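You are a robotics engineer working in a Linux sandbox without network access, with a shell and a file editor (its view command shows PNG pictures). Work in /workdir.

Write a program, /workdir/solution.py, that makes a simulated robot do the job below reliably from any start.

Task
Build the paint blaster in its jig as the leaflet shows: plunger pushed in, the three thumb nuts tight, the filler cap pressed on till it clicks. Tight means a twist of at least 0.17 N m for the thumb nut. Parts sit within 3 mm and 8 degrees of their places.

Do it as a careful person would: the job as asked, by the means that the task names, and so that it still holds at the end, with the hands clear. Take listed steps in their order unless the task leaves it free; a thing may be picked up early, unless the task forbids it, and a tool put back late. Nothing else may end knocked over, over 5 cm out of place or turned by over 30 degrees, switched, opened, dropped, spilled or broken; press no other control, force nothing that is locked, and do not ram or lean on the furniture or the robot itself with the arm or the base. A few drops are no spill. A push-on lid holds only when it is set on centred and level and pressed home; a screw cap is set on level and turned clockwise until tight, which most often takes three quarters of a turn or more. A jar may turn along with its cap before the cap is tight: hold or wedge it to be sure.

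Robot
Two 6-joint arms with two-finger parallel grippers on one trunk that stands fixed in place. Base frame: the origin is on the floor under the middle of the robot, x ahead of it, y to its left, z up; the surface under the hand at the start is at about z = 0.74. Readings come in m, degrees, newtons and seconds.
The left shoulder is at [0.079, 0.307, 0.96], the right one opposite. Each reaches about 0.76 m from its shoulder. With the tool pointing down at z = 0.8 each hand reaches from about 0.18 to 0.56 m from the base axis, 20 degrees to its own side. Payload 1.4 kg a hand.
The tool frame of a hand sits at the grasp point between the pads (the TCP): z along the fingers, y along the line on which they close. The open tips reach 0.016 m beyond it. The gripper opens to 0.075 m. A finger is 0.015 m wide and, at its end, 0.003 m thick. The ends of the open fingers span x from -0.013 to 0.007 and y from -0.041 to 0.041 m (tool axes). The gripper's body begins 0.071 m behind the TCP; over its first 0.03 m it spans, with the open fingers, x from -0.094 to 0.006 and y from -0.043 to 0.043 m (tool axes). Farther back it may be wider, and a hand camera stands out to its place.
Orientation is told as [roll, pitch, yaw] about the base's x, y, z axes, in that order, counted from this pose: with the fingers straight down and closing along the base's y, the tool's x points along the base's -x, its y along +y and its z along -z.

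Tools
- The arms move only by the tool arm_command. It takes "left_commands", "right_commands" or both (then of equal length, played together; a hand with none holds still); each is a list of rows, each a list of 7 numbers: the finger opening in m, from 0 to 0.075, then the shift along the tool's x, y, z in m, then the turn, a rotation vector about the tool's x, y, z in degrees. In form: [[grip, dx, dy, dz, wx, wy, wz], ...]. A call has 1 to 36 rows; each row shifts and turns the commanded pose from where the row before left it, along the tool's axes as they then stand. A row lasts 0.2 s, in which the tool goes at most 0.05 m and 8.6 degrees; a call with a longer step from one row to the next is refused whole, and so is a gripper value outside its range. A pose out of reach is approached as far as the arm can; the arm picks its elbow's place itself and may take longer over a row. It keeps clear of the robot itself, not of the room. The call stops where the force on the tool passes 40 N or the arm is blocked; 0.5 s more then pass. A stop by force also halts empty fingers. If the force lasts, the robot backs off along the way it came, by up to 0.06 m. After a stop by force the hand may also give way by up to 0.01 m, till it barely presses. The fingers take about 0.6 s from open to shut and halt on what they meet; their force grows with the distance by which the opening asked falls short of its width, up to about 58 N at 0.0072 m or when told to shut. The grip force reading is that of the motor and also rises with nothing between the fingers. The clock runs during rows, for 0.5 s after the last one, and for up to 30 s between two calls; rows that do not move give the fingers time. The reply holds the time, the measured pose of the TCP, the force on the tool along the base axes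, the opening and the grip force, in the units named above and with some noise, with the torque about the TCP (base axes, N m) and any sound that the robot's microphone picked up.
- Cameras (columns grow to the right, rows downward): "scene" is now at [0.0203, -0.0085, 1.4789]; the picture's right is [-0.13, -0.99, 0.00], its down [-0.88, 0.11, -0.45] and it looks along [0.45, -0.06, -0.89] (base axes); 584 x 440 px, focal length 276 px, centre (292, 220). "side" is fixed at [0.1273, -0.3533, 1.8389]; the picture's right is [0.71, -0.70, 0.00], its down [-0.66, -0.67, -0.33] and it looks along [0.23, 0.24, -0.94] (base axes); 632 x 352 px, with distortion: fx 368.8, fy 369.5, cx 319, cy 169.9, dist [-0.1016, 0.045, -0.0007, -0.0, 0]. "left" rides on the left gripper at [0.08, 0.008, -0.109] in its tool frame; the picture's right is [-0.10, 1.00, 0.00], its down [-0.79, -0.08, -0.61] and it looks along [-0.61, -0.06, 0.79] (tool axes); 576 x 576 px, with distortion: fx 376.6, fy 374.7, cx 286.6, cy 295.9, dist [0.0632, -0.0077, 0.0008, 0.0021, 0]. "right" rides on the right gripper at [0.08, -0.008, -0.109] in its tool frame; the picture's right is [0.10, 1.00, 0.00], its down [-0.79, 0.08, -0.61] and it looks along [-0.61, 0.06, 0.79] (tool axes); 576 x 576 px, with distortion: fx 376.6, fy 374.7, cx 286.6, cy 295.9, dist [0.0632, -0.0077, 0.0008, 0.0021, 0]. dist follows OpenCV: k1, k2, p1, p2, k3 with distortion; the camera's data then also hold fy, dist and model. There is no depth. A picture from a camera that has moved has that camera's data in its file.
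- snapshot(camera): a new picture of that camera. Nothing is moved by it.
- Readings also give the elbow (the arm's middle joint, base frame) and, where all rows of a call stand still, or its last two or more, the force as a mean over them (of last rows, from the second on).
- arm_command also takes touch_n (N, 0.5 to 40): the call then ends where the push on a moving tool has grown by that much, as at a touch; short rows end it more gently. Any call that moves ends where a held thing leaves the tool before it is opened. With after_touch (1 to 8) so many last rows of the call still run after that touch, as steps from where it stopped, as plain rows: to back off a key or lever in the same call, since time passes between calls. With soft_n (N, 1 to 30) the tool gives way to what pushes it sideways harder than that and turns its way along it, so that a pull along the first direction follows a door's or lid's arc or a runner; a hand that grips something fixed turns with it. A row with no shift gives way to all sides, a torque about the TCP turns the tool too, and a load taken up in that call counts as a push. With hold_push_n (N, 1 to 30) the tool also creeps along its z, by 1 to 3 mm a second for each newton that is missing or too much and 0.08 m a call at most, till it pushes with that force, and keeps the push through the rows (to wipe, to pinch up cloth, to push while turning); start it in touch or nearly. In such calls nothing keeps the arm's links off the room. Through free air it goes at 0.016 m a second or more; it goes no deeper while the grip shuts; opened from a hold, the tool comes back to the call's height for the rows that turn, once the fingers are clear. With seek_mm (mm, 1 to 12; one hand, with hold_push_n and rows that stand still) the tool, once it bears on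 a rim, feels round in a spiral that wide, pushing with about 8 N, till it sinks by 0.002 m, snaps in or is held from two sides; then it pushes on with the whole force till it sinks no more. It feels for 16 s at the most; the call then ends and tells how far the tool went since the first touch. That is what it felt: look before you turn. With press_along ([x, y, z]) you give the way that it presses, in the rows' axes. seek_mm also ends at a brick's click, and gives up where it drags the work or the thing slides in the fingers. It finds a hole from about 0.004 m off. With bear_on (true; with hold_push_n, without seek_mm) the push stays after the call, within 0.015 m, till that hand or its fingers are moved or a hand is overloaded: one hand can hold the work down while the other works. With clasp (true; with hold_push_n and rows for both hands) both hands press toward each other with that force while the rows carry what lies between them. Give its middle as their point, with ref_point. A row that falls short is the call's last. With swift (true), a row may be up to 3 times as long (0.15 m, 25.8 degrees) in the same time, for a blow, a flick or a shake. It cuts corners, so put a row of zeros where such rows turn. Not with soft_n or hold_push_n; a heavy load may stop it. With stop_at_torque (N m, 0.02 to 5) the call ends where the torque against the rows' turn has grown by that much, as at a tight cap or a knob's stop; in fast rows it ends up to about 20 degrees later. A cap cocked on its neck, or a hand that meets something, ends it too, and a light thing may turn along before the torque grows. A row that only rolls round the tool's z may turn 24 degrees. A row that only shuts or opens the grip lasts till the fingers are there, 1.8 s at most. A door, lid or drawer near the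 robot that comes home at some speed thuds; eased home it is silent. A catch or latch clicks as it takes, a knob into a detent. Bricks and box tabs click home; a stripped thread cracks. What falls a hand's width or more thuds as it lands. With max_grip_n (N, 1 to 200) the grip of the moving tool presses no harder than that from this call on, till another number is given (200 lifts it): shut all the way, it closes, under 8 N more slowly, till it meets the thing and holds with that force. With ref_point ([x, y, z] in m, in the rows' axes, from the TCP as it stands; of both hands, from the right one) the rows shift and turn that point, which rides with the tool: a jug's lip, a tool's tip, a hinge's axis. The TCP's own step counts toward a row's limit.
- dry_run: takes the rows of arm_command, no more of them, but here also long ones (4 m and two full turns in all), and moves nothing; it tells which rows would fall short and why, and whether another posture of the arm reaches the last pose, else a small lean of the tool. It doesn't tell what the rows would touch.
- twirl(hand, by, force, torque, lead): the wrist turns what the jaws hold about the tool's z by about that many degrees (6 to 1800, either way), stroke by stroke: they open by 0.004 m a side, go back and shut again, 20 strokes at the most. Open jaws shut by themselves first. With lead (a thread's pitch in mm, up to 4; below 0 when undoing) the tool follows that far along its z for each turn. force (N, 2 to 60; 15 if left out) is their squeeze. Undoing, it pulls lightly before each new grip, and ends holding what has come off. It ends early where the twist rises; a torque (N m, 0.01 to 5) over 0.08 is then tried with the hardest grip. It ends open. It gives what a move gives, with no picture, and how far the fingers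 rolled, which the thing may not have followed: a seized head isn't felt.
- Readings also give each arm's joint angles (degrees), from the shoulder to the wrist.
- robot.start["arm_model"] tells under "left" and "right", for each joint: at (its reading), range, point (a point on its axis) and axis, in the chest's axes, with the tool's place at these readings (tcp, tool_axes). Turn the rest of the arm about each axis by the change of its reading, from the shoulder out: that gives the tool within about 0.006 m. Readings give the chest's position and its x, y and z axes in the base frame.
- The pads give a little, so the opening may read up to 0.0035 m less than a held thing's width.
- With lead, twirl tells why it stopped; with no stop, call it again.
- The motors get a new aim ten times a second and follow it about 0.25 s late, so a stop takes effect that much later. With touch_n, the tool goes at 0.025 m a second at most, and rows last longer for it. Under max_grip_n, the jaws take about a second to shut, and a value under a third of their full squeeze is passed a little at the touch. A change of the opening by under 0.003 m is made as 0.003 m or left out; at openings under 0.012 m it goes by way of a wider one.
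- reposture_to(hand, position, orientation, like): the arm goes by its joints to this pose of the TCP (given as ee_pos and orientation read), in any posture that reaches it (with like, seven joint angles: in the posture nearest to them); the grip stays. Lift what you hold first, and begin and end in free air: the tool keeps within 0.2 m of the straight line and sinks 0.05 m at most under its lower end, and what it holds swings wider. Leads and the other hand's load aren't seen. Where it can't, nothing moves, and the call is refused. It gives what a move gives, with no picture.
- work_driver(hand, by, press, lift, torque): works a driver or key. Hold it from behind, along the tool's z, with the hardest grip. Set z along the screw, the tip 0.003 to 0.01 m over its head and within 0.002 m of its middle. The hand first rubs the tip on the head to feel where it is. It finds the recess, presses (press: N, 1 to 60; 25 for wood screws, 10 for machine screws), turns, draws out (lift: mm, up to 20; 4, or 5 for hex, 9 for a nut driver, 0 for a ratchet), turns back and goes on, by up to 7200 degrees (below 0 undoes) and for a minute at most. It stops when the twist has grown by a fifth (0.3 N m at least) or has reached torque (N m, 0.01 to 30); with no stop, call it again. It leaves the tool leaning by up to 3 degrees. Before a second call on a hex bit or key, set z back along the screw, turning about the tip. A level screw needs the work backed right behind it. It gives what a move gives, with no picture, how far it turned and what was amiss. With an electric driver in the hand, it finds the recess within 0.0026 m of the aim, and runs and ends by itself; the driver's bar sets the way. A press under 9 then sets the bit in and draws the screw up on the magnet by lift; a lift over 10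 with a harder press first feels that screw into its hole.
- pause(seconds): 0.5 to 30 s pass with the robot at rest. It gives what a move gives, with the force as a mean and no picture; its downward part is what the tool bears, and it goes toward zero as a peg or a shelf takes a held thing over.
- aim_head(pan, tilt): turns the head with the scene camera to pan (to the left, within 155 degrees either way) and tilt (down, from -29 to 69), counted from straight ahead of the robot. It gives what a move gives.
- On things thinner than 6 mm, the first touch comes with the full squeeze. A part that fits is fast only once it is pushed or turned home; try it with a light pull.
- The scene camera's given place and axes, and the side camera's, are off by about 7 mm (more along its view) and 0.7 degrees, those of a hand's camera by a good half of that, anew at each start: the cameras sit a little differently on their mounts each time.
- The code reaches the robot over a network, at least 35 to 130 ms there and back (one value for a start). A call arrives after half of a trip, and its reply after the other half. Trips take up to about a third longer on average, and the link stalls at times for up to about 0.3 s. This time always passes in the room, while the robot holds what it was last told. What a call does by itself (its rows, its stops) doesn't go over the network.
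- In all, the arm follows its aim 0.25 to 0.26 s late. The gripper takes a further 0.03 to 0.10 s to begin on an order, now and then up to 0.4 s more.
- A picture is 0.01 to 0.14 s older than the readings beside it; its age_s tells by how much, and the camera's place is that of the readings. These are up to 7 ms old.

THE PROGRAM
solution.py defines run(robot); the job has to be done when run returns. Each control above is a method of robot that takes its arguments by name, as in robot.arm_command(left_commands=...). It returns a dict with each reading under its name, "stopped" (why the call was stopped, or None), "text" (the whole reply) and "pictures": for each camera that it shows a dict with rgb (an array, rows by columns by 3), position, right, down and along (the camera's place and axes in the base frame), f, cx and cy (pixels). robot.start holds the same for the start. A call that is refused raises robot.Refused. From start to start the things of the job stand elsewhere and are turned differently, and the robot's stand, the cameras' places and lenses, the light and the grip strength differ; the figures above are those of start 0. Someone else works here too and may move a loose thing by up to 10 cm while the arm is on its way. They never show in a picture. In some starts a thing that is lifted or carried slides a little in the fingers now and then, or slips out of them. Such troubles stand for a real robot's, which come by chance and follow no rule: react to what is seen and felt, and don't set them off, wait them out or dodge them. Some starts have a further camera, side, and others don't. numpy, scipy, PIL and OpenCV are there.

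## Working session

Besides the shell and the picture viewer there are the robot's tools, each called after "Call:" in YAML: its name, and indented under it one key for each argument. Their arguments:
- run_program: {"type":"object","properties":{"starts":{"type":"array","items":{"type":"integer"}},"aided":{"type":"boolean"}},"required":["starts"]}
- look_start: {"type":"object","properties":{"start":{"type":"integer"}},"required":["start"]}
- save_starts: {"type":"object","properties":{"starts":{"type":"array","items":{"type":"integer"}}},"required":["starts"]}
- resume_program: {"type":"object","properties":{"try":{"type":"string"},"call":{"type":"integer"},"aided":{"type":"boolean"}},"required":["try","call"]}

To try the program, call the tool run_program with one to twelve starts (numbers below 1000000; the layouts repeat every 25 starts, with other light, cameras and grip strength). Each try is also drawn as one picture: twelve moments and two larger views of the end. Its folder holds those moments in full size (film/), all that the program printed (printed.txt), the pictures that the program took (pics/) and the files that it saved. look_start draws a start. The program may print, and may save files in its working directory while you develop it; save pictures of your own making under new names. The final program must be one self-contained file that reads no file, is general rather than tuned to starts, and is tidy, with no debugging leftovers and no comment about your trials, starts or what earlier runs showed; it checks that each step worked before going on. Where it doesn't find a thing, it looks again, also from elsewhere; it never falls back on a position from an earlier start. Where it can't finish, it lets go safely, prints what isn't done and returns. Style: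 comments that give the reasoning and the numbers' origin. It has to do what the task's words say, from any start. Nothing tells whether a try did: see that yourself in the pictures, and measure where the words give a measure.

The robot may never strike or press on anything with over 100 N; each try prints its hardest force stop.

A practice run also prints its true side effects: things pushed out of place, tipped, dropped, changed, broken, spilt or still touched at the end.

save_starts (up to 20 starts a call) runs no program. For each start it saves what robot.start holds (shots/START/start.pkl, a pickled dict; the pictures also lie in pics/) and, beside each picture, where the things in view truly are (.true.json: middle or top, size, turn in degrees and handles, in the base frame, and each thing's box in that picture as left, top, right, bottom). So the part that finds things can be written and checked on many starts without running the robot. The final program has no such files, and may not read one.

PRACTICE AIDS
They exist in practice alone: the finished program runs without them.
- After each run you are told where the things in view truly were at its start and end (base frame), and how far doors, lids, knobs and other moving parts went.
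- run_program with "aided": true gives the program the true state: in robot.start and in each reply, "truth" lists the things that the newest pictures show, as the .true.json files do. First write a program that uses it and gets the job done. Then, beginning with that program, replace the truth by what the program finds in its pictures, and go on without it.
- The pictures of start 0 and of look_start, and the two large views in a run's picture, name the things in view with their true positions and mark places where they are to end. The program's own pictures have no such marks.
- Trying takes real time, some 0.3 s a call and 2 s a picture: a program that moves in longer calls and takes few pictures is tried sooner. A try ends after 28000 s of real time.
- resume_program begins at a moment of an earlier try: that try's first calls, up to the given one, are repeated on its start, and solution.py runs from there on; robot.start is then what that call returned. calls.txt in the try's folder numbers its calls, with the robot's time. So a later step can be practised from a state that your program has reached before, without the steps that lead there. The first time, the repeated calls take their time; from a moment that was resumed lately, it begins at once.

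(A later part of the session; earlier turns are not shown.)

```bash
cd /workdir; cat src/d_arm.py src/e_bench.py
```

```text
# ---------------------------------------------------------------------------------------------
# The arms. Link lengths and joint ranges are those of robot.start['arm_model']; both arms are
# alike once the joints are counted the same way round.
# ---------------------------------------------------------------------------------------------
UPPER, FORE, BEND = 264.0, 252.24, 13.76      # the elbow is straight when it reads BEND degrees
FLIP = pose(np.diag([-1.0, 1.0, -1.0]))       # the tool's axes when the fingers point straight down
WRIST_TO_TOOL = shift(-44, 0, -166.3) @ FLIP
# The joints keep 5 degrees off their stops, and the elbow 22 off the straight, where it loses control.
LOWEST, HIGHEST = np.array([(-110, -83, 36, -83, -83, -113), (110, 113, 170, 83, 83, 113)], float)
GRACE = np.array([4, 4, 8, 4, 4, 4])          # how far beyond these a joint is ever sent
WIDE = 75.0         # the widest opening
CRUISE = TABLE + 72     # the studs end 52 above the table; hand and load travel 20 higher
# What the readings don't know: joint offsets (degrees), the place of the arm's foot (mm), the
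# camera's seat (mm, radians) and the play in the gears (degrees), which is new after every move.
ERROR_SPREAD = np.r_[[3.0] * 6, [12.0] * 3, spread_of(4.5, 0.45), [0.16] * 6]
# Measured by pressing on the board: the joints' stiffness in N m a radian, and their friction in degrees.
STIFFNESS = np.array([80, 80, 80, 10, 10, 10])
FRICTION = (0.3, 0.48, 0.25, 0.35, 0.28, 0.28)
OFFSETS, FOOT, SEAT, PLAY = slice(0, 6), slice(6, 9), slice(9, 15), slice(15, 21)


    """This attempt came to nothing, but another may do better."""


class Replan(Again):
    """The part is there, but doesn't lie as the plan had it."""


def forward(q):
    """The tool's pose, seen from the arm's foot, for six joint angles in degrees."""
    return (turn(Z, q[0]) @ shift(20) @ turn(Y, q[1]) @ shift(z=UPPER) @ turn(Y, q[2] - 90) @ shift(245, 0, 60)
            @ turn(Y, q[3] - 90) @ shift(z=-74) @ turn(X, q[4]) @ turn(Z, q[5]) @ WRIST_TO_TOOL)


def inverse(T):
    """The joint angles for one pose or many, elbow up. Out of reach, the elbow comes out bent backward."""
    x, y, z = np.moveaxis(T @ inv(WRIST_TO_TOOL), (-2, -1), (0, 1))[:3]
    swing = np.arctan2(y[3], x[3])
    x, y = x * np.cos(swing) + y * np.sin(swing), y * np.cos(swing) - x * np.sin(swing)
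    pitch = np.arctan2(x[2], z[2])
    out, up = x[3] + 74 * np.sin(pitch) - 20, z[3] + 74 * np.cos(pitch)
    c = (out ** 2 + up ** 2 - UPPER ** 2 - FORE ** 2) / (2 * UPPER * FORE)
    elbow = np.arccos(np.clip(c, -1, 1)) + np.minimum(1 - c, 0)
    lean = np.arctan2(out, up) - np.arctan2(FORE * np.sin(elbow), UPPER + FORE * np.cos(elbow))
    q = np.stack([swing, lean, elbow, pitch - lean - elbow, -np.arcsin(y[2]), np.arctan2(y[0], y[1])], -1)
    return np.degrees(q) + (0, 0, BEND, 180 - BEND, 0, 0)


def within_reach(q):
    """The joint angles cut back to their ranges. As the elbow is bent, the hand keeps its direction."""
    bend = max(LOWEST[2] - GRACE[2] - q[2], 0) * np.array([0, -FORE, UPPER + FORE, -UPPER, 0, 0]) / (UPPER + FORE)
    return np.clip(q + bend, LOWEST - GRACE, HIGHEST + GRACE)


def eased(poses, mm, degrees):
    """Poses along a path, at most that far apart, which start and end slowly."""
    steps = np.array([untwist(inv(A) @ B) for A, B in zip(poses, poses[1:])])
    length = np.maximum(np.linalg.norm(steps[:, :3], axis=1) / mm,
                        np.degrees(np.linalg.norm(steps[:, 3:], axis=1)) / degrees) + 1e-6
    rows = np.arange(np.ceil(length.sum() + min(length.sum(), 2)))
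    speed = np.minimum(np.minimum(rows, rows[::-1]) + 1, 2.5)
    at = np.interp(np.cumsum(speed) / speed.sum() * length.sum(), np.r_[0, np.cumsum(length)], np.arange(len(poses)))
    index = np.minimum(at.astype(int), len(steps) - 1)
    return [poses[i] @ twist(steps[i] * (s - i)) for i, s in zip(index, at)]


def slopes_of(predict, errors):
    back, probes = inv(predict(errors)), np.diag(ERROR_SPREAD * 1e-4)
    return np.array([untwist(back @ predict(errors + e)) for e in probes]).T / probes.diagonal()


def tool_at(p, yaw, lean=0.0, roll=0.0):
    """The tool at p with its camera behind it as seen along yaw, and the fingers leaning forward."""
    return flat(*p, yaw) @ turn(Y, -lean) @ turn(X, roll) @ FLIP


class Arm:
    """One arm with its camera. It takes and gives true poses in the world, and learns its own errors."""

    def __init__(self, robot, name):
        self.robot, self.name = robot, name
        self.side = 1 if name == 'left' else -1
        self.foot = np.array(robot.start['chest position']) * 1000 + (60, 300 * self.side, 0)
        self.errors, self.doubt = np.zeros(len(ERROR_SPREAD)), np.diag(ERROR_SPREAD ** 2)
        self.opening, self.heard = WIDE, ''
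        # The part in the fingers, the grasp on it, and its pose in the tool frame.
        self.load = self.grasp = self.held = None
        self.take(robot.start)
        # Rows count from the commanded pose, which the robot doesn't tell. It is estimated along with the friction.
        self.aim, self.friction, self.lag_doubt = self.read, np.array(FRICTION), np.diag([0] * 6 + [0.1 ** 2] * 6)
        self.doubt_aim(0.5)
        self.told_seat = inv(self.read) @ Picture(robot.start['pictures'][name]).told

    def take(self, reply):
        turned = Rotation.from_euler('xyz', reply[self.name + '_orientation'], degrees=True).as_matrix()
        self.read = pose(turned, np.array(reply[self.name + '_ee_pos']) * 1000) @ FLIP
        self.width = reply[self.name + '_gripper_width'] * 1000
        self.force, self.moment = (np.array(reply[self.name + key]) for key in ('_force', '_moment'))
        self.heard += str(reply.get('heard') or '')

    def placed(self, read, errors):
        q = inverse(shift(*-self.foot) @ read) + errors[OFFSETS] + errors[PLAY]
        return shift(*self.foot + errors[FOOT]) @ forward(q)

    @property
    def tool(self):
        return self.placed(self.read, self.errors)

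    @property
    def holding(self):
        return self.load is not None and self.width > self.grasp.width - 6

    def seat(self, errors=None):
        """The camera's pose in the tool frame."""
        return self.told_seat @ twist((self.errors if errors is None else errors)[SEAT])

    def joints(self, T):
        """What the joints read when the tool truly is at T."""
        return inverse(shift(*-self.foot - self.errors[FOOT]) @ T) - self.errors[OFFSETS] - self.errors[PLAY]

    def slack(self, T):
        """Degrees that the joints have to spare at T; below zero it is out of reach."""
        q = self.joints(T)
        return np.minimum(q - LOWEST, HIGHEST - q).min(-1)

    def camera(self, errors):
        return self.placed(self.read, errors) @ self.seat(errors)

    def bearing(self, p):
        return np.degrees(np.arctan2(p[1] - self.foot[1], p[0] - self.foot[0]))

    def facing(self, swing, out, z, lean=0.0):
        """The tool that far out from the foot, with its wrist straight."""
        return tool_at(apply(flat(*self.foot[:2], z, swing), (out, 0, 0)), swing, lean)

    def spread(self, predict):
        """The standard deviations of a pose that `predict` tells from the errors."""
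        H = slopes_of(predict, self.errors)
        return np.sqrt((H @ self.doubt @ H.T).diagonal())

    def learn(self, predict, seen, cover):
        """Iterated Kalman step: such a pose was seen, with that covariance."""
        x = self.errors
        for _ in range(3):
            H = slopes_of(predict, x)
            gain = self.doubt @ H.T @ np.linalg.inv(H @ self.doubt @ H.T + cover)
            x = self.errors + gain @ (untwist(inv(predict(x)) @ seen) + H @ (x - self.errors))
        self.errors, self.doubt = x, self.doubt - gain @ H @ self.doubt

    def touched(self, z):
        """Learns from the finger tips resting lightly on that level."""
        tips = np.array([(x, y * self.width, 16) for x in (-11, 7) for y in (-0.5, 0.5)])
        tip = shift(*tips[apply(self.tool, tips)[:, 2].argmin()])
        # The tips are felt about half a mm before they are seen to touch.
        seen = shift(*(self.tool @ tip)[:2, 3], z + 0.5)
        say('touched', (self.tool @ tip)[2, 3] - z - 0.5)  # dev
        self.learn(lambda e: shift(*(self.placed(self.read, e) @ tip)[:3, 3]), seen, np.diag([1e4, 1e4, 0.3 ** 2, 1, 1, 1]))

    def loosen(self, share):
        """After a move, that share of the play is unknown again."""
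        keep = np.ones(len(self.errors))
        keep[PLAY] = np.sqrt(1 - share)
        self.errors = self.errors * keep
        self.doubt = self.doubt * np.outer(keep, keep) + np.diag((1 - keep ** 2) * ERROR_SPREAD ** 2)

    def doubt_aim(self, degrees):
        """Adds that doubt in each joint to the commanded pose. Gives its twist about the foot for a degree of each."""
        q = self.joints(self.tool)
        slopes = np.array([untwist(forward(q + d) @ inv(forward(q))) for d in np.eye(6) * 1e-3]).T / 1e-3
        self.lag_doubt[:6, :6] += slopes @ slopes.T * degrees ** 2
        return slopes

    def learn_lag(self, miss, way):
        """Kalman step: the joints came to rest that many degrees off, having last turned that way."""
        H = np.c_[np.linalg.inv(self.doubt_aim(0.05)), -np.diag(way)]
        P = self.lag_doubt + np.diag([0] * 6 + [0.01 ** 2] * 6)
        # A joint that has hardly turned may stand anywhere in its dead band.
        gain = P @ H.T @ np.linalg.inv(H @ P @ H.T + np.diag(np.where(np.abs(way) > 0.9, 0.2, 0.35) ** 2))
        change, self.lag_doubt = gain @ np.clip(miss, -1.5, 1.5), P - gain @ H @ P
        self.aim = shift(*self.foot) @ twist(change[:6]) @ shift(*-self.foot) @ self.aim
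        self.friction = np.maximum(self.friction + change[6:], 0.02)

    def send(self, aims, **options):
        """Commands these (joint angles, opening) pairs, one a row."""
        aims = [(shift(*self.foot) @ forward(within_reach(q)), opening) for q, opening in aims]
        while aims:
            rows = []
            while aims and len(rows) < 36:
                # A step beyond the robot's limits of 50 mm and 8.6 degrees (thrice that if swift) is split.
                step, self.opening = untwist(inv(self.aim) @ aims[0][0]), float(np.clip(aims[0][1], 0, WIDE))
                size = max(np.linalg.norm(step[:3]) / 49, np.degrees(np.linalg.norm(step[3:])) / 8.5)
                size /= 3 if options.get('swift') else 1
                step = step / np.ceil(size) if size > 1 else step
                self.aim = self.aim @ twist(step) if size > 1 else aims.pop(0)[0]
                rows.append([self.opening / 1000, *(step[:3] / 1000).tolist(), *np.degrees(step[3:]).tolist()])
            reply = self.robot.arm_command(**{self.name + '_commands': rows}, **options)
            self.take(reply)
            if reply['stopped'] or 'out of reach' in reply['text']:
                # The robot has cut its commanded pose back to about where the tool is.
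                self.aim = self.read
                self.doubt_aim(0.5)
                raise Again(reply['stopped'] or 'the robot found a pose out of reach')

    def drive(self, legs, mm, degrees):
        """For each row along the legs: the joint angles, the way that each joint turns, and the opening."""
        start, opening = self.tool, self.opening
        rows = [(self.joints(start), np.zeros(6), opening)]
        for leg in legs:
            if np.isscalar(leg):
                # The arm follows a quarter of a second late: a row lets it arrive before the fingers move.
                opening = leg
                rows += [rows[-1], (*rows[-1][:2], opening)]
                continue
            path = [start] + eased([start, *np.reshape(leg, (-1, 4, 4))], mm, degrees)
            angles, start = self.joints(np.array(path)), path[-1]
            steps = np.diff(angles, axis=0)
            # A joint with under 0.04 degrees to go is better left alone.
            ways = np.sign(steps) * np.minimum(np.abs(steps).sum(0) / 0.04, 1) ** 2
            rows += [(q, way, opening) for q, way in zip(angles[1:], ways)]
        return map(np.array, zip(*rows[1:]))

    def move(self, *legs, mm=42.0, degrees=7.5, free=True, push=(0, 0, 0), **options):
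        """Moves through the legs, each a pose, a list of poses or an opening, and comes to rest after each.

        Friction holds each joint some tenths of a degree behind its aim, so the aim leads by that
        much; at the end it goes to the middle of the dead band, lest the joint creep. Only a move
        through free air is learned from.
        """
        q, ways, openings = self.drive(legs, mm, degrees)
        strained = q + self.give(push, (0, 0, 10))
        aims = list(zip(strained + self.friction * ways, openings))
        length = np.abs(np.diff(np.vstack([self.joints(self.tool), q]), axis=0)).sum(0)
        self.send([*aims, aims[-1], aims[-1], (strained[-1], openings[-1])], **options)
        note('move', self.name, length, ways[-1], q[-1], self.joints(self.tool), self.friction.copy(), free and not np.any(push), mm)  # dev
        if free and not np.any(push):
            self.learn_lag(self.joints(self.tool) - within_reach(q[-1]), ways[-1])
        self.loosen(min(1.0, 0.3 + length.max() / 10))

    def give(self, force, point):
        """How far each joint's aim must lie beyond it for that force (N) at a point in the tool frame."""
        q = self.joints(self.tool)
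        slopes = np.array([apply(forward(q + d), point) - apply(forward(q), point) for d in np.eye(6) * 1e-3])
        return np.degrees(np.degrees(slopes @ force) / STIFFNESS)

    def fingers(self, opening, **options):
        self.send([(inverse(shift(*-self.foot) @ self.aim), opening)] * 2, **options)

    def snapshot(self):
        pic = Picture(self.robot.snapshot(camera=self.name)['pictures'][self.name])
        # The camera's told place is the newest reading, and with more digits.
        self.read = pic.told @ inv(self.told_seat)
        pic.cam = self.camera(self.errors)
        return pic
# ---------------------------------------------------------------------------------------------
# The bench: what stands where, how the hands get about, and how the jig calibrates them.
# ---------------------------------------------------------------------------------------------
class Failed(Exception):
    """A step that couldn't be done."""


class Part:
    """A part at the pose T. It lies flat on that level; with None, its height and tilt have to be seen, too."""

    def __init__(self, kind, T, level=TABLE):
        self.kind, self.level, self.score, self.seated = kind, level, 0.0, False
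        self.put(T)

    def put(self, T):
        B = T @ inv(self.kind.lies)
        self.T = T if self.level is None else flat(*B[:2, 3], self.level, yaw_of(B)) @ self.kind.lies

    @property
    def merit(self):
        """A grey outline may also fit a piece of something else, as the barrel's does the plunger's rod."""
        return self.score - 0.12 * (self.kind.paint == 'metal')

    @property
    def body(self):
        return self.kind.shape, self.T

    @property
    def middle(self):
        return apply(self.T, self.kind.shape.middle)


def clearance(body, others):
    """About the least distance in mm from a body to the others as it is lowered to its pose."""
    shape, T = body
    middle = apply(T, shape.middle)
    return min([other.room(apply(inv(B) @ T, shape.skin)) for other, B in others
                if np.linalg.norm((apply(B, other.middle) - middle)[:2]) < shape.radius + other.radius + MARGINS[-1]],
               default=MARGINS[-1])


def floor(P, bodies):
    """The height of what lies under each of the points."""
    roofs = [shape.roof_at(apply(inv(T), P))[:, MARGINS.index(0)] + T[2, 3] for shape, T in bodies]
    return np.maximum(np.max(roofs, axis=0), TABLE)


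def lowest(bodies):
    return min(apply(T, shape.verts)[:, 2].min() for shape, T in bodies)


class Bench:
    def __init__(self, robot):
        self.robot = robot
        self.arms = [Arm(robot, 'left'), Arm(robot, 'right')]
        self.jig = self.leaflet = None
        self.landmark = JIG
        self.parts = []
        # What has come to nothing: how often each grasp missed, and the parts that had to be sought again.
        self.misses, self.doubted = collections.Counter(), []

    def bodies(self, but=None):
        """All that is known to lie on the table."""
        return [(JIG, self.jig)] + [p.body for p in self.parts if p is not but]

    @property
    def stands(self):
        """What a loose part may have come to lie on."""
        return [(JIG, self.jig)] + [p.body for p in self.parts if p.seated or p.kind is REST]

    def on_rest(self, P):
        """Whether any of the points is over the plunger rest, or within 3 mm of it."""
        return any((np.abs(apply(inv(rest.T), P)[..., :2]) < REST.size[:2] / 2 + 3).all(-1).any()
                   for rest in self.loose(REST))

    def on_jig(self, kind, T):
        return np.mean(floor(apply(T, kind.shape.skin), [(JIG, self.jig)]) > TABLE + 1) > 0.1

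    def level(self, kind, T):
        """The level that a loose part at T lies on; None if it may be propped on some edge."""
        if self.on_jig(kind, T):
            return None
        if kind is REST or not self.on_rest(apply(T, kind.shape.skin)):
            return TABLE
        return TABLE + REST_TOP * self.on_rest(apply(T, kind.shape.middle)) if kind.shape.radius < 20 else None

    def loose(self, kind):
        return [p for p in self.parts if p.kind is kind and not p.seated]

    @property
    def furniture(self):
        return [PLATE, self.leaflet] if self.leaflet else [PLATE]

    def room(self, arm, T, opening, but=None):
        """The room round the hand at T. The leaflet and the robot's plate are known 9 mm less well than the parts."""
        hand = hand_shape(round(opening))
        read = shift(*arm.foot) @ forward(arm.joints(T))
        return min(clearance((hand, T), self.bodies(but)), clearance((hand, T), self.furniture) - 9,
                   clearance((hand, read), [KEEP_OUT]) - 2)

    def space(self, part, T):
        """The room round a part that lies on the table at T."""
        corners = apply(inv(self.jig) @ T, part.kind.shape.verts)[:, :2]
        return min(clearance((part.kind.shape, T), self.bodies(but=part) + [self.leaflet]),
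                   (corners - TOP[0]).min(), (TOP[1] - corners).min())

    def travel(self, arm, goal):
        """Up, across by the joints and down."""
        def carried(T):
            return [(hand_shape(round(arm.width)), T)] + ([(arm.load.kind.shape, T @ arm.held)] if arm.load else [])

        def raised(T):
            return shift(z=max(0.0, CRUISE - lowest(carried(T)))) @ T

        def across(*stops):
            q = [arm.joints(T) for T in stops]
            q = np.vstack([np.linspace(a, b, int(np.abs(b - a).max() / 5) + 2) for a, b in zip(q, q[1:])])
            return [raised(arm.placed(shift(*arm.foot) @ forward(v), arm.errors)) for v in q]

        up, over = raised(arm.tool), raised(goal)
        # Where the leaflet or the robot's plate is in the way, the hand goes by way of mid-air.
        ways = [[up, over]] + [[up] + [arm.facing(arm.bearing(T[:3, 3]), out, 930) for T in (up, over)] + [over]
                               for out in (380, 300)]
        for stops in ways:
            path = across(*stops)
            room = [min(clearance(b, self.furniture + [KEEP_OUT]) for b in carried(T)) for T in path]
            if min(room) >= min(18, room[0], room[-1]):
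                break
        arm.move(*[leg for leg, far in ((up, gap(arm.tool, up)[0] > 1), (path, True),
                                        (goal, gap(goal, over)[0] > 1)) if far])

    def park(self, arm):
        """Folded and swung outward, the arm is clear of the other one and of the head's view."""
        goal = arm.facing(45 * arm.side, 235, 980)
        if gap(arm.tool, goal)[0] > 40:
            self.travel(arm, goal)

    def nearest(self, p):
        return self.arms[int(p[1] < 0)]

    def make_way(self, arm):
        self.park(self.arms[arm is self.arms[0]])

    def find_jig(self):
        """The shell is one of the large teal patches in the head's view."""
        for pan, tilt in ((None, None), (0, 55), (20, 60), (-20, 60)):
            if tilt:
                self.robot.aim_head(pan=pan, tilt=tilt)
            pic = Picture(self.robot.snapshot(camera='scene')['pictures']['scene'])
            fits = []
            for px in patches(hued(pic, 'teal', np.ones(pic.size[::-1], bool)))[:4]:
                # The muzzle points to the right, and the shell's middle of area is at (93, 20).
                T = flat(*pic.on_level(px.mean(0), TABLE + BOARD + 8)[0, :2], TABLE + BOARD, -90) @ shift(-93, -20)
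                fits += search(pic, JIG, T, 45, np.arange(-15, 16, 3), count=2)
            best = max(fits, key=lambda f: f.score, default=None)
            if best and best.score > 0.28:
                self.jig = flat(*best.T[:2, 3], TABLE + BOARD, yaw_of(best.T))
                # The leaflet stands somewhere behind the jig and faces the robot.
                fits = search(pic, LEAFLET, self.jig @ flat(105, 275, -BOARD, 90), 240, np.arange(-30, 31, 2), count=6)
                self.leaflet = LEAFLET, max(fits, key=lambda f: f.score).T
                return
        raise Failed('the jig is not in sight')

    def hand_in(self, arm, pic, pieces='fingers roots body'):
        return hand_shape(round(arm.width), pieces), pic.cam @ inv(arm.seat())

    def fix_camera(self, arm, pic):
        """Learns where the camera sits on the hand from the outline of the fingers."""
        shape, T = self.hand_in(arm, pic, 'fingers')
        spread = arm.spread(arm.seat)
        fit = Fit(pic, shape, T, 2 * spread + spread_of(0.3, 0.05), 24 if spread.max() > 1.5 else 3.5,
                  [self.hand_in(arm, pic, 'roots body')], pic.cam)
        if fit.score > 0.6:
            # The model of the fingers is good to some tenths of a mm, however often they are seen.
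            cover = np.linalg.inv(fit.info + np.diag(spread_of(20, 3) ** -2.0)) * 4 + np.diag(spread_of(0.3, 0.05) ** 2)
            arm.learn(arm.seat, inv(fit.T) @ pic.cam, cover)
            pic.cam = arm.camera(arm.errors)
        return fit

    def look(self, arm):
        """A picture from the hand's camera, with its pose as well known as can be."""
        pic = arm.snapshot()
        if not arm.load and arm.width > 40:
            self.fix_camera(arm, pic)
        pic.fixed = self.fix(arm, pic)
        pic.hand = self.hand_in(arm, pic)
        return pic

    def fix(self, arm, pic):
        """Learns from the jig where the camera truly is. Gives False if the jig doesn't show well."""
        others = [self.hand_in(arm, pic)]
        others += [p.body for p in self.parts if p.seated and (p.kind is not COVER or self.landmark is JIG)]
        if arm.load:
            others.append((arm.load.kind.shape, arm.tool @ arm.held))
        spread = arm.spread(arm.camera)
        reach = pic.f[0] * np.linalg.norm(spread[3:]) + pic.scale(self.jig[:3, 3]) * np.linalg.norm(spread[:3])
        spread = 2 * spread + spread_of(3, 0.7)

        def refined(T, reach):
            return Fit(pic, self.landmark, T, spread, reach, others, pic.cam, most=900)

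        fit = refined(self.jig, min(6 + 1.5 * reach, 24))
        if fit.length < 300:
            return False
        if fit.score < 0.5:
            guesses = search(pic, self.landmark, self.jig, 70 if reach > 20 else 20, np.arange(-9, 10, 3), others, 3)
            fit = max([fit] + [refined(g.T, 16) for g in guesses], key=lambda f: f.score)
        if fit.score < 0.36:
            return False
        cover = np.linalg.inv(fit.info + np.diag(spread_of(50, 8) ** -2.0)) * 4
        arm.learn(arm.camera, self.jig @ inv(fit.T) @ pic.cam, cover)
        pic.cam = arm.camera(arm.errors)
        return True

    def aloft(self, arm, T):
        """Whether the open hand can get to T and is clear of everything there."""
        return arm.slack(T) > 3 and lowest([(hand_shape(round(WIDE)), T)]) > CRUISE and self.room(arm, T, WIDE) >= 13

    def look_from(self, arm, T):
        self.make_way(arm)
        arm.opening = WIDE
        with contextlib.suppress(Again):
            self.travel(arm, T)
            return self.look(arm)
        return None

    def visit(self, arm, p, distance, angle=0, leans=(0, 15, 30, 45)):
        """A picture of p from that far and about that many degrees to the side; None if there's no such view."""
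        for lean, more in itertools.product(leans, (0, -20, 20, -40, 40, -70, 70)):
            T = tool_at((0, 0, 0), arm.bearing(p) + angle + more, lean)
            # The fingers begin 33 degrees off the tool's axis; the free half's middle is at 18.
            eye = arm.seat()[:3, 3] + distance * apply(turn(Y, -18), Z)
            T = shift(*p - apply(T, eye)) @ T
            if self.aloft(arm, T) and (pic := self.look_from(arm, T)):
                return pic
        return None
```

```bash
cd /workdir; cat src/f_find.py src/c_models.py; cat dev/x_full.py dev/build.py
```

```text
# ---------------------------------------------------------------------------------------------
# Finding the loose parts. Patches in the picture only suggest them: the table bears splashes of
# the same paints, so the outline has to fit as well, and in every picture that shows the place.
# ---------------------------------------------------------------------------------------------
def backdrop(bench, pic, astray):
    """Gives a function that masks the pixels in which nothing is known but table, wood or teal, as named.

    The jig counts only when something has gone astray.
    """
    px = np.stack(np.meshgrid(*[np.arange(2, n, 4) for n in pic.size]), -1)
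    P = pic.on_level(px, TABLE)
    place = apply(inv(bench.jig), P)[:, :2]
    # Beyond 600 mm a pixel is too coarse for the small parts.
    near = ((place > TOP[0] - 25) & (place < TOP[1])).all(1) & (np.linalg.norm(P - pic.cam[:3, 3], axis=1) < 600)
    known = bench.stands + [pic.hand, *bench.furniture] + [p.body for p in bench.parts if p.score > 0.55 and not p.seated]
    _, _, seen, who = cast([(shape, inv(pic.cam) @ T) for shape, T in known], pic.rays(px)[near])
    paint = np.full(len(P), -1)
    paint[near] = np.where((who != 0) | astray, seen, -1)
    paint = cv2.resize(paint.reshape(px.shape[:2]).astype(np.int16), pic.size.tolist(), interpolation=cv2.INTER_NEAREST)
    return lambda *names: cv2.erode(np.isin(paint, [PAINT_INDEX[n] for n in names]).astype(np.uint8), disc(9)) > 0


def suggestions(bench, pic, kinds, astray):
    """(kind, where the middle of its painted portion may be) for each patch of a fitting hue and size."""
    before = backdrop(bench, pic, astray)
    table = before('table')
    if table.sum() < 2000:
        return
    # On the table, grey parts show by their sharp edges alone; shadows are softer than 3.5% a pixel.
    tone = tones(pic.layer(0.9))
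    sharp = np.hypot(*np.gradient(tone[..., 0])) > 0.035
    gaudy = np.linalg.norm(tone[..., 1:] - np.median(tone[table][:, 1:], axis=0), axis=2) > 0.25
    grey = sharp & before('table', 'wood') & (cv2.dilate(gaudy.astype(np.uint8), disc(7)) == 0)
    grey = (grey | (before('wood', 'teal') & ~gaudy)).astype(np.uint8)
    grey = patches(cv2.morphologyEx(cv2.morphologyEx(grey, cv2.MORPH_CLOSE, disc(11)), cv2.MORPH_OPEN, disc(5)))
    for kind in kinds:
        for px in grey if kind.paint in ('white', 'metal', 'black') else patches(
                hued(pic, kind.paint, table) & before(*{'table', 'wood', 'teal'} - {kind.paint})):
            z = TABLE + REST_TOP + kind.patch[2]
            for _ in range(2):
                z = np.median(floor(pic.on_level(px, z), bench.stands)) + kind.patch[2]
            (x, y), sides, _ = cv2.minAreaRect(pic.on_level(px, z)[:, :2].astype(np.float32))
            if 0.6 * kind.size[0] < max(sides) < 1.35 * np.linalg.norm(kind.size) + 14 and min(sides) > 0.4 * kind.size[1]:
                yield kind, np.array([x, y, z])


def refit(bench, pic, part, reach=7.0):
    """The part fitted anew within `reach` mm of where it is believed to be.

    Even on a known level its height is left free, as the camera's own may be off by 2 mm.
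    """
    spread = spread_of((6, 6, 3), (12, 5, 8)) if part.level is None else spread_of((6, 6, 2), (0.5, 0.5, 8))
    return Fit(pic, part.kind.shape, part.T, spread, reach * pic.scale(part.middle), [pic.hand] + bench.bodies(but=part),
               part.T @ shift(*part.kind.shape.middle), most=300)


def seek_out(bench, pic, kind, p):
    """The best fit of that kind of part with its painted portion near p."""
    turns, fits = np.arange(0, kind.period or 1, 4 if kind is COVER else 7.5), []
    # Near the jig or the rest, it may also be propped up on them.
    around = p + kind.size[0] * 2 * np.array([(np.cos(a), np.sin(a), 0) for a in range(44)]) * np.linspace(0, 1, 44)[:, None]
    propped = floor(p[None], [(JIG, bench.jig)])[0] > TABLE + 1 or (kind is PLUNGER and bench.on_rest(around))
    for T, level in [(pose(kind.lies[:3, :3], p), True), (shift(*p + 2 * Z), False)][:1 + propped]:
        fits += search(pic, kind.shape, T @ shift(*-kind.patch), 7 + 0.12 * kind.size[0], turns, [pic.hand] + bench.stands,
                       4, kind.patch, level)
    return max(fits, key=lambda f: f.score, default=None)


def overlap(a, b):
    return (REST not in (a.kind, b.kind) or a.kind is b.kind) and min(clearance(a.body, [b.body]), clearance(b.body, [a.body])) < -2


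def bore_sign(bench, pic, part):
    """1 if the picture shows a bore at the cylinder's +x end or a shut -x end, -1 if the reverse, else 0."""
    fit = refit(bench, pic, part, 5)
    sight = unit(apply(inv(fit.T), pic.cam[:3, 3]) - CYLINDER.shape.middle)
    end, a = np.sign(sight[0]), np.arange(12) * np.pi / 6
    P = apply(fit.T, [np.c_[np.full(12, 40 * end), r * np.cos(a), 14 + r * np.sin(a)] for r in (2.5, 9.5)])
    px, hiding = pic.pixels(P), [(s, inv(pic.cam) @ T) for s, T in [pic.hand] + bench.bodies(but=part)]
    # An end shows well enough when it is seen at 25 degrees or more.
    if fit.score < 0.35 or abs(sight[0]) < 0.42 or not pic.inside(px).all():
        return 0
    if (cast(hiding, pic.rays(px))[0] < apply(inv(pic.cam), P)[..., 2].ravel()).any():
        return 0
    middle, rim = np.median(tones(sample(pic.layer(0.6), px))[..., 0], axis=1)
    say('bore', pic.call, round(fit.score, 2), round(sight[0], 2), round(pic.scale(part.middle), 2), round(rim - middle, 2))  # dev
    # The bore is at least a third darker than the face round it.
    return end if rim - middle > 0.22 else -end


def find_bore(bench, part, pics):
    """Turns the cylinder's pose so that +x is its open end, and takes more pictures if need be."""
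    sign = sum(bore_sign(bench, pic, part) for pic in pics if pic.inside(pic.pixels(part.middle)))
    arm = bench.nearest(part.middle)
    for angle in (0, 180, 25, 205):
        angle = wrap(yaw_of(part.T) + angle - arm.bearing(part.middle))
        if abs(sign) < 2 and abs(angle) < 110 and (pic := bench.visit(arm, part.middle, 240, angle, (30, 45, 15, 0))):
            sign += bore_sign(bench, pic, part)
    say('BORE', sign)  # dev
    part.T = part.T @ turn(Z, 180 * (sign < 0))


def weigh(bench, pics, part):
    """Gives the part a score from the five nearest views of it; they also tell its height and tilt, if need be."""
    views = [pic for pic in pics if pic.inside(pic.pixels(part.middle)) and 0.6 < pic.scale(part.middle) < 6]
    views = sorted(views, key=lambda pic: -pic.scale(part.middle))[:5]
    for reach in (9, 6, 5) if part.level is None else (5,):
        fits = [fit for fit in (refit(bench, pic, part, reach) for pic in views) if fit.clear > 0.7]
        if not fits:
            return
        if part.level is None:
            part.put(blend([fit for fit in fits if fit.score >= 0.7 * max(f.score for f in fits)], 1.5))
    # Near views count most. A little weight on zero favours what is seen more than once.
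    weights = np.array([fit.length for fit in fits]) + 1
    part.score = weights @ [fit.score for fit in fits] / (weights.sum() + 0.1 * weights.max())
    # What was twice tried for in vain at one place is likely no part at all.
    vain = sum(d.kind is part.kind and np.linalg.norm(d.middle - part.middle) < 12 for d in bench.doubted)
    part.score *= 0.8 ** max(vain - 1, 0)


def find_parts(bench, pics, wanted, least=0.28, lost=None):
    """Adds to the bench's parts the best-founded ones of the wanted kinds. Gives the kinds that are still missing."""
    tried, found = [], []
    hints = [(pic, *hint) for pic in pics for hint in suggestions(bench, pic, dict.fromkeys(wanted), bool(bench.doubted))]
    if lost:
        hints += [(pic, lost.kind, apply(lost.T, lost.kind.patch)) for pic in pics]
    for pic, kind, p in sorted(hints, key=lambda h: -h[0].scale(h[2])):
        known = any(f.kind.paint == kind.paint and f.score > 0.55 and f.kind.shape.depth_of(apply(inv(f.T), [p]))[0] > -6
                    for f in found + bench.parts)
        if known or sum(k is kind and np.linalg.norm(p - q) < 12 for k, q in tried) >= 3:
            continue
        tried.append((kind, p))
        fit = seek_out(bench, pic, kind, p)
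        if fit and fit.score > 0.3 and fit.clear > 0.6:
            found.append(Part(kind, blend([fit]), bench.level(kind, fit.T)))
            weigh(bench, pics, found[-1])
    wanted = list(wanted)
    for part in sorted(found, key=lambda f: -f.merit):
        # Two things can't be in one place; the better-founded one stays.
        rivals = [p for p in bench.parts if overlap(part, p)]
        if part.score > least and part.kind in wanted and all(not p.seated and p.merit < part.merit for p in rivals):
            bench.parts = [p for p in bench.parts if p not in rivals] + [part]
            wanted.remove(part.kind)
            if part.kind is CYLINDER:
                find_bore(bench, part, pics)
    bench.rivals = found  # dev
    say('FOUND', [(p.kind.name, p.middle.round().tolist(), round(p.score, 2), p in bench.parts) for p in found], 'MISSING', [k.name for k in wanted])  # dev
    return wanted


def coverage(bench, pic, cam):
    """How well a picture like that one, if taken from cam, shows a part on each 25 mm square of the table."""
    grid = np.stack(np.meshgrid(np.arange(TOP[0, 0], TOP[1, 0], 25), np.arange(TOP[0, 1], 340, 25), -BOARD), -1)
    P = apply(inv(cam) @ bench.jig, grid.reshape(-1, 3))
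    hiding = [(shape, inv(cam) @ T) for shape, T in bench.furniture] + [(pic.hand[0], inv(pic.cam) @ pic.hand[1])]
    free = (P[:, 2] > 100) & pic.inside(pic.project(P)) & (cast(hiding, P / np.maximum(P[:, 2:], 1))[0] > P[:, 2])
    free = cv2.erode(free.reshape(grid.shape[:2]).astype(np.uint8), np.ones((3, 3))).ravel()
    # Parts stand apart from their neighbours when seen from 40 degrees above, and merge with them at 22.
    sight = apply(cam, P) - cam[:3, 3]
    steep = np.interp(np.degrees(np.arcsin(-unit(sight)[:, 2])), (22, 40), (0, 1))
    # No hand gets farther than 720 mm from its foot.
    far = np.min([np.linalg.norm((apply(cam, P) - arm.foot)[:, :2], axis=1) for arm in bench.arms], axis=0)
    return free * steep * np.interp(np.linalg.norm(P, axis=1), (360, 620), (1, 0)) * (far < 720)


def survey(bench, wanted, turned=0):
    """Looks over the whole table, with the hands turned a little as told. Gives the kinds that are still missing."""
    pics, views = [], []
    for arm in bench.arms:
        # Four views of the jig calibrate the arm.
        visits = (bench.visit(arm, apply(bench.jig, (105, 0, 0)), distance, angle + turned)
                  for distance, angle in ((400, 0), (280, 70), (280, -70), (260, 0)))
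        pics += [pic for pic in visits if pic] or [bench.look(arm)]
        for swing, out, z, yaw, lean in itertools.product(range(-45, 76, 20), (240, 320, 400, 460), (880, 940, 1000),
                                                          range(-90, 91, 45), (-20, 0, 20)):
            T = tool_at(arm.facing(swing * arm.side, out, z)[:3, 3], swing * arm.side + yaw + turned, lean)
            if bench.aloft(arm, T):
                views.append((arm, T, coverage(bench, pics[-1], T @ arm.seat())))
    # Each further view is the one that adds most; a second sight of a square counts a fifth of the first.
    seen, chosen = sum(coverage(bench, pic, pic.cam) for pic in pics), []
    for _ in range(14):
        chosen.append(min(views, key=lambda view: (0.2 ** (seen + view[2])).sum()))
        seen = seen + chosen[-1][2]
        views = [view for view in views if np.any(np.array(gap(view[1], chosen[-1][1])) > (90, 15))]
    chosen.sort(key=lambda view: (view[0].side, view[0].side * view[0].bearing(view[1][:3, 3])))
    pics += [pic for arm, T, _ in chosen if (pic := bench.look_from(arm, T))]
    # The rest comes first, since other things may lie on it.
    if not bench.loose(REST):
        find_parts(bench, pics, [REST], 0.45)
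    return find_parts(bench, pics, wanted)


def locate(bench, kind, lost):
    """Finds one more part of that kind: round the place where the lost one was, if any, else anywhere."""
    if lost in bench.parts:
        bench.parts.remove(lost)
        bench.doubted.append(lost)
    if lost:
        pics, near = [], np.r_[lost.middle[:2], TABLE]
        for distance, angle in ((330, 0), (260, 60), (260, -60), (430, 20)):
            if pic := bench.visit(bench.nearest(near), near, distance, angle):
                pics.append(pic)
                if len(pics) > 1 and not find_parts(bench, pics, [kind], 0.42 if len(pics) < 4 else 0.34, lost):
                    return
    for turned in (15, -15):
        if not survey(bench, [kind], turned):
            return
    raise Failed(f'the {kind.name} is nowhere to be seen')
# ---------------------------------------------------------------------------------------------
# The things. Their sizes are measured from close pictures of the kit and of the grippers.
# ---------------------------------------------------------------------------------------------
TABLE = 740.0       # the world's z is counted so that the table is here; each arm is calibrated to it
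BOARD = 8.0         # thickness of the jig's board
AXIS = 17.0         # height above the board of the axis that the inner parts share


def painted(paint, *solids):
    return [(solid, paint) for solid in solids]


def rod(y, z, profile, n=16):
    """Round solid along x; the profile lists (radius, x)."""
    return along_x(lathe(y, z, profile, n))


def hole(x, y, r, z):
    return post(x, y, r, z - 1, z + 0.1, 12)


# The blaster's frame: x toward the muzzle, y toward the tank, z up from the board, and the origin
# at the lower rear corner of the body.
BODY = [(3.9, 0), (214.2, 0), (220, 5.8), (220, 64.7), (214.9, 69.8), (11.9, 69.8), (0, 57.9), (0, 3.9)]
HANDLE = [(4, -0.2), (-13.3, -74.4), (-8.4, -80.1), (19.7, -80.1), (26.9, -73.6), (43.6, -0.2)]
STUDS = [(16.8, 54.1), (206.2, 34.1), (8.8, -66.2)]


def jig_items(teal):
    """The board with its pegs, and the shell of these solids with its studs."""
    pegs = [(6, -86.7), (90, -7), (185.1, -6.7), (-6.6, 29.8), (40, 76.2), (185.1, 76.3), (226.5, 35.7)]
    return (painted('teal', *teal) + painted('black', *[post(x, y, 5.6, 0, 5, 12) for x, y in pegs])
            + painted('metal', *[post(x, y, 3.1, 31.5, 44, 12) for x, y in STUDS])
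            + painted('wood', box(-30, 270, -98.3, 133.2, -BOARD, 0)))


def shell_solids():
    solids = [prism(BODY, 0, 2.9), prism(HANDLE, 0, 2.9), post(57.9, 13.5, 7.2, 2.9, 11)]
    solids += walls(BODY, 2.9, 2.9, 16, [(0, 0, 48.9, 66.9, 10.4), (2, 1, 15.2, 26.7, 12),
                                         (2, 1, 45.3, 58.5, 10.9), (4, 0, 97.7, 80.2, 8.8)])
    solids += walls(HANDLE, 2.9, 2.9, 16) + [post(89, y, 2.3, 2.9, 20.5, 12) for y in (19.9, 49.9)]
    solids += [post(x, y, 4.5, 2.9, 31.5) for x, y in STUDS]
    # Pockets: middle, opening, turn, height of the floor and of the rim.
    for x, y, dx, dy, yaw, floor, rim in ((152.1, 20.9, 80.1, 28, 0, 3.1, 9), (147.1, 52, 73.8, 15.6, 0, 8.9, 12.3),
                                          (201.3, 52, 19.6, 17.7, 0, 7.6, 10.4), (37.9, 30, 21.6, 12.7, 0, 10.5, 16.1),
                                          (16.9, -31.3, 21.6, 41.7, -13, 3.1, 9.6)):
        solids += pocket(x, y, dx, dy, 2.9, rim, 3.3, yaw)
        solids.append(apply(flat(x, y, 0, yaw), box(-dx / 2, dx / 2, -dy / 2, dy / 2, 1, floor)))
    return solids


JIG = Shape(jig_items(shell_solids()) + painted('metal', post(57.9, 13.5, 1.8, 11, 27, 8)), 2.5)
# The leaflet leans back by 30 degrees; its frame is at the middle of its foot, x away from the reader.
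LEAFLET = Shape(painted('white', apply(turn(Y, 30), box(0, 3, -210, 210, 0, 303))), 8)
# The corners of the table top; the jig is screwed to it.
TOP = np.array([(-520, -190), (775, 460)])
# The plate that the arms stand on, in the base frame. Going by its own readings, the robot also keeps
# its hands 16 mm off the plate's lower edge.
PLATE = Shape(painted('black', box(-100, 160, -450, 450, 800, 895)), 12), np.eye(4)
KEEP_OUT = Shape(painted('black', box(-100, 176, -450, 450, 800, 850)), 12), np.eye(4)

# A finger in the tool frame: z, far edge (the near edge is x = 6), inner and outer face from the pad.
FINGER = [(16, -4.9, 0, 2.8), (4, -15.9, 0, 4.9), (-8, -26.7, 0.55, 6.8), (-22, -39.3, 1.4, 11.9),
          (-36, -52.6, 2.1, 18.5), (-54, -85, 2.1, 27), (-68, -100, 2.1, 27)]


@functools.cache
def hand_shape(opening, pieces='fingers roots body wrist'):
    """The gripper at that opening in whole mm, or some pieces of it."""
    solids = {'fingers': [], 'roots': [], 'body': [box(-96, 6, -52, 52, -96, -65)],
              'wrist': [apply(shift(87, 0, -119) @ turn(Y, -37.6), box(-13, 13, -22, 22, -13, 13)),
                        box(-14, 85, -14, 14, -122, -110), post(-44, 0, 32, -130, -96, 8),
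                        post(-44, 0, 85, -210, -130, 8)]}
    for s in (1, -1):
        rings = np.array([[(x, s * (opening / 2 + y), z) for x, y in ((far, a), (6, a), (6, b), (far, b))]
                          for z, far, a, b in FINGER])
        for k in range(len(rings) - 1):
            solids['fingers' if k < 4 else 'roots'].append(rings[k:k + 2])
    return Shape(painted('finger', *[s for name in pieces.split() for s in solids[name]]),
                 4 if 'wrist' in pieces else 2)


class Kind:
    """A kind of part, in a frame that has z = 0 under it and its axes as in the blaster.

    seats: its places in the blaster. period: the turn after which it looks the same (0: round).
    grips: (x, y, direction of closing or None for any, width, height of the finger tips, height at
    which the pads should bear, shifts allowed along the pads). rim: how high it sits if it misses
    its seat. squeeze: the grip in N. lies: its pose on a level top.
    """

    def __init__(self, name, items, seats, period, grips, rim, squeeze=25, rough=False, lies=np.eye(4)):
        self.name, self.seats, self.period, self.grips = name, seats, period, grips
        self.rim, self.squeeze, self.lies = rim, squeeze, lies
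        self.shape = Shape(items, 1.5 if np.ptp(np.vstack([s[0] for s, _ in items]), axis=0).max() < 120 else 3, rough)
        # The portion in the first paint is what shows as a patch: its middle, and its size, long side first.
        self.paint = items[0][1]
        V = np.vstack([s.reshape(-1, 3) for s, paint in items if paint == self.paint])
        self.patch, self.size = (V.min(0) + V.max(0)) / 2, np.r_[np.sort(np.ptp(V, axis=0)[:2])[::-1], np.ptp(V[:, 2])]


def rounded_box(a, b, h, r):
    c = np.radians([90 * k + 30 * j for k in range(4) for j in range(4)])
    corner = np.repeat([(1, 1), (-1, 1), (-1, -1), (1, -1)], 4, 0) * (a - r, b - r)
    return np.array([np.c_[corner + r * max(np.cos(t), 0.01) * np.c_[np.cos(c), np.sin(c)],
                           np.full(16, (r if k < 4 else h - r) + r * np.sin(t))]
                     for k, t in enumerate(np.radians([-90, -60, -30, 0, 0, 30, 60, 90]))])


def spool(paint, half, flange, side, r):
    """A tube between two square flanges."""
    return painted(paint, rod(0, side, [(r, flange - half), (r, half - flange)], 20),
                   *[box(x, x + flange, -side, side, 0, 2 * side) for x in (-half, half - flange)])


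def tank_items():
    # The body is a super-ellipsoid: a little fuller than an ellipsoid, seen from the side.
    t = np.radians(np.linspace(-82, 82, 12))
    body = lathe(0, 0, np.c_[np.cos(t) ** 0.72, np.sign(t) * np.abs(np.sin(t)) ** 0.72], 28)
    neck = apply(shift(-11.3, 0, 18) @ turn(Z, 90), rod(0, 0, [(7.9, -32.5), (7.9, -20)]))
    return painted('pink', body * (48, 25.9, 18.3) + (0, 0, 18), post(15.6, 0, 7.9, 18, 42), neck,
                   *[box(-22.4, -0.2, y, y + 3.7, 7.3, 28.7) for y in (-36.2, -28.5)])


CHAMBER = Kind('air chamber', painted('blue', rounded_box(10.85, 21, 25.8, 4.5)), [flat(16.9, -31.3, 3, -13)], 180,
               [(0, 0, 0, 22, 14.5, 19, (0, -6, 6)), (0, 0, 90, 42, 14.5, 19, (0,))], 6.6)
VALVE = Kind('valve block',
             painted('purple', prism([(-15.1, -21.1), (-11.2, -25), (14.9, -25), (14.9, 25), (-11.2, 25),
                                      (-15.1, 21.1)], 0.7, 24.1))
             + painted('hole', hole(0, -15, 2.8, 24.1), hole(0, 15, 2.8, 24.1))
             + painted('metal', *[rod(y, 13.7, [(2.9, 14.9), (2.9, 19.4)], 12) for y in (-15, 15)]),
             [flat(89, 34.9, 3, 0)], 360, [(0, 0, 0, 30, 12, 18, (0,)), (0, 0, 90, 50, 14.5, 19, (0,))], 17.5)
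CYLINDER = Kind('pump cylinder',
                spool('white', 40, 5.2, 14, 12.2) + painted('hole', rod(0, 14, [(5.5, 39), (5.5, 40.1)])),
                [flat(152.1, 20.9, 3, 0)], 360, [(0, 0, 90, 24.4, 11, 14, (0, -10, 10, -22, 22))], 6)
PLUNGER = Kind('plunger', painted('yellow', box(31.2, 48, -11, 11, 0, 22))
               + painted('rod', rod(0, 11, [(3.8, -48), (4.8, -47), (4.8, 31.2)])),
               [flat(197.5, 20.9, AXIS - 11, 0)], 360,
               [(39.6, 0, 90, 22, 5, 13, (0,)), (39.6, 0, 90, 22, 13, 17.5, (0,)),
                (-5, 0, 90, 9.6, 7.5, 11, (0, -18, -33, 18))], 4, 40,
               lies=shift(z=8.5) @ turn(Y, -4.5) @ shift(z=-11))
KNOB = Shape(PLUNGER.shape.items[:1], 1)
NOZZLE = Kind('nozzle', painted('orange', box(-22.5, -3.1, -9, 9, 0, 18), rod(0, 9, [(5.7, -3.1), (5.7, 8.2)]),
                                rod(0, 9, [(8.8, 8.2), (8.8, 15.2), (4.6, 22.5)])),
              [flat(214.1, 52, 8, 0)], 360,
              [(0, 0, 0, 45, 4.5, 9, (0,)), (-12.8, 0, 90, 18, 8.5, 13, (0, -5, 5))], 2.5)
BARREL = Kind('barrel', spool('metal', 37, 4.8, 8, 6.1), [flat(147.1, 52, 9, 0)], 180,
              [(0, 0, 90, 12.2, 5.4, 8.5, (0, -10, 10))], 3.3)
SPRING = Kind('spring', painted('metal', rod(0, 6.5, [(6.7, -11), (6.7, 11)])), [flat(37.9, 30, 10.5, 0)], 180,
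              [(0, 0, 0, 22, 6.3, 9, (0,)), (0, 0, 90, 13, 3, 6.5, (0,))], 5.6, 15, rough=True)
TRIGGER = Kind('trigger',
               painted('red', post(0, 0, 8.2, 0.4, 11.6),
                       *[prism(o, 0.4, 11.6) for o in ([(-5, 0), (5.7, 0), (3.1, 22), (-4.7, 22)],
                                                       [(-6, 0), (-6.1, -27.8), (1.7, -25.9), (6.8, 0)],
                                                       [(-6.1, -27.8), (1.9, -38.9), (7.7, -41), (1.7, -25.9)])])
               + painted('hole', hole(0, 0, 2.4, 11.6)),
               [flat(57.9, 13.5, 11, 0)], 360,
               [(0, 0, 0, 16.4, 4.5, 8, (0, -2.5, 2.5)), (3.5, -9.5, 97, 64, 3.5, 7.5, (0,))], 16)
TANK = Kind('tank', tank_items(), [flat(100.3, 98.8, 0, 0)], 360,
            [(9, 0, 90, 49.5, 16.5, 18.5, (0, -4, 4, -8, 8)), (15.6, 0, None, 15.8, 37, 39.5, (0,))], 8, 40)
COVER = Kind('cover', painted('teal', prism(BODY, 0, 15.8), prism(HANDLE, 0, 15.8))
             + painted('yellow', box(48.6, 143.5, 24.4, 37.6, 15.8, 25.4))
             + painted('hole', *[hole(x, y, 3.5, 15.8) for x, y in STUDS])
             + painted('white', *[box(x, x + 4.1, 13.4, 59, 15, 16.1) for x in (157.7, 166.7, 175.7)]),
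             [flat(0, 0, 16.5, 0)], 360, [(90, 31, 90, 15, 17.5, 22, (0, -12, 12))], 15, 55)
# Once the cover hides the shell's inside, the cameras go by this model of the two.
SHUT = Shape(jig_items([prism(BODY, 0, 32.3), prism(HANDLE, 0, 32.3)])
             + [(apply(COVER.seats[0], solid), paint) for solid, paint in COVER.shape.items[2:]], 2.5)
NUT = Kind('thumb nut', painted('black', post(0, 0, 11.7, 0.3, 10.6, 24)) + painted('hole', hole(0, 0, 3.3, 10.6)),
           [flat(x, y, 32, 0) for x, y in STUDS], 0, [(0, 0, None, 23.4, 2.5, 7, (0,))], 12)
CAP = Kind('filler cap', painted('yellow', post(0, 0, 11.3, 0.6, 11.3, 24)), [TANK.seats[0] @ shift(15.6, 0, 34)], 0,
           [(0, 0, None, 23, 4.5, 8, (0,))], 8, 40)
# A wooden rest for the plunger and the spring, which has to stay where it is.
REST_TOP = 5.0
REST = Kind('plunger rest', painted('wood', box(-62, 62, -32, 32, 0, REST_TOP), box(31, 39, 6, 26, REST_TOP, 11),
                                    *pocket(0, -18, 23, 14, REST_TOP, 9, 2.5)), [], 360, [], 0)
# The leaflet's order, steps 2 to 10.
ORDER = [CHAMBER, VALVE, CYLINDER, PLUNGER, NOZZLE, BARREL, SPRING, TRIGGER, TANK, COVER, NUT, NUT, NUT, CAP]
_run=run
def run(robot):
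    robot=Log(robot)
    try: _run(robot)
    finally: save()
"""build.py [final] | build.py x_file.py [run tag]  (the state kept under that tag in that run is embedded)"""
import glob,sys,re,pickle,base64
src=[open(f).read().rstrip('\n') for f in sorted(glob.glob('/workdir/src/*.py'))]
if sys.argv[1:]==['final']: src=[re.sub(r'(?m)^.*# dev\n?','',s).rstrip('\n') for s in src]
else:
    src+=[open('/workdir/dev/'+f).read() for f in ('hooks.py',sys.argv[1])]
    S={}
    for a in sys.argv[2:]:
        run,tag=a.split(':'); run=glob.glob(f'/workdir/runs/{run}*')[0]
        l=[l for l in pickle.load(open(f'{run}/log.pkl','rb')) if l[2]=='state' and str(l[3])==tag][0]
        print('resume',run.split('/')[-1],'call',l[1]); S[a]=(l[1],l[3],l[4])
    if S: src.append(f"STATE=_pk.loads(_b64.b64decode({base64.b64encode(pickle.dumps(S))!r}))")
open('/workdir/solution.py','w').write('\n\n\n'.join(src)+'\n')
```

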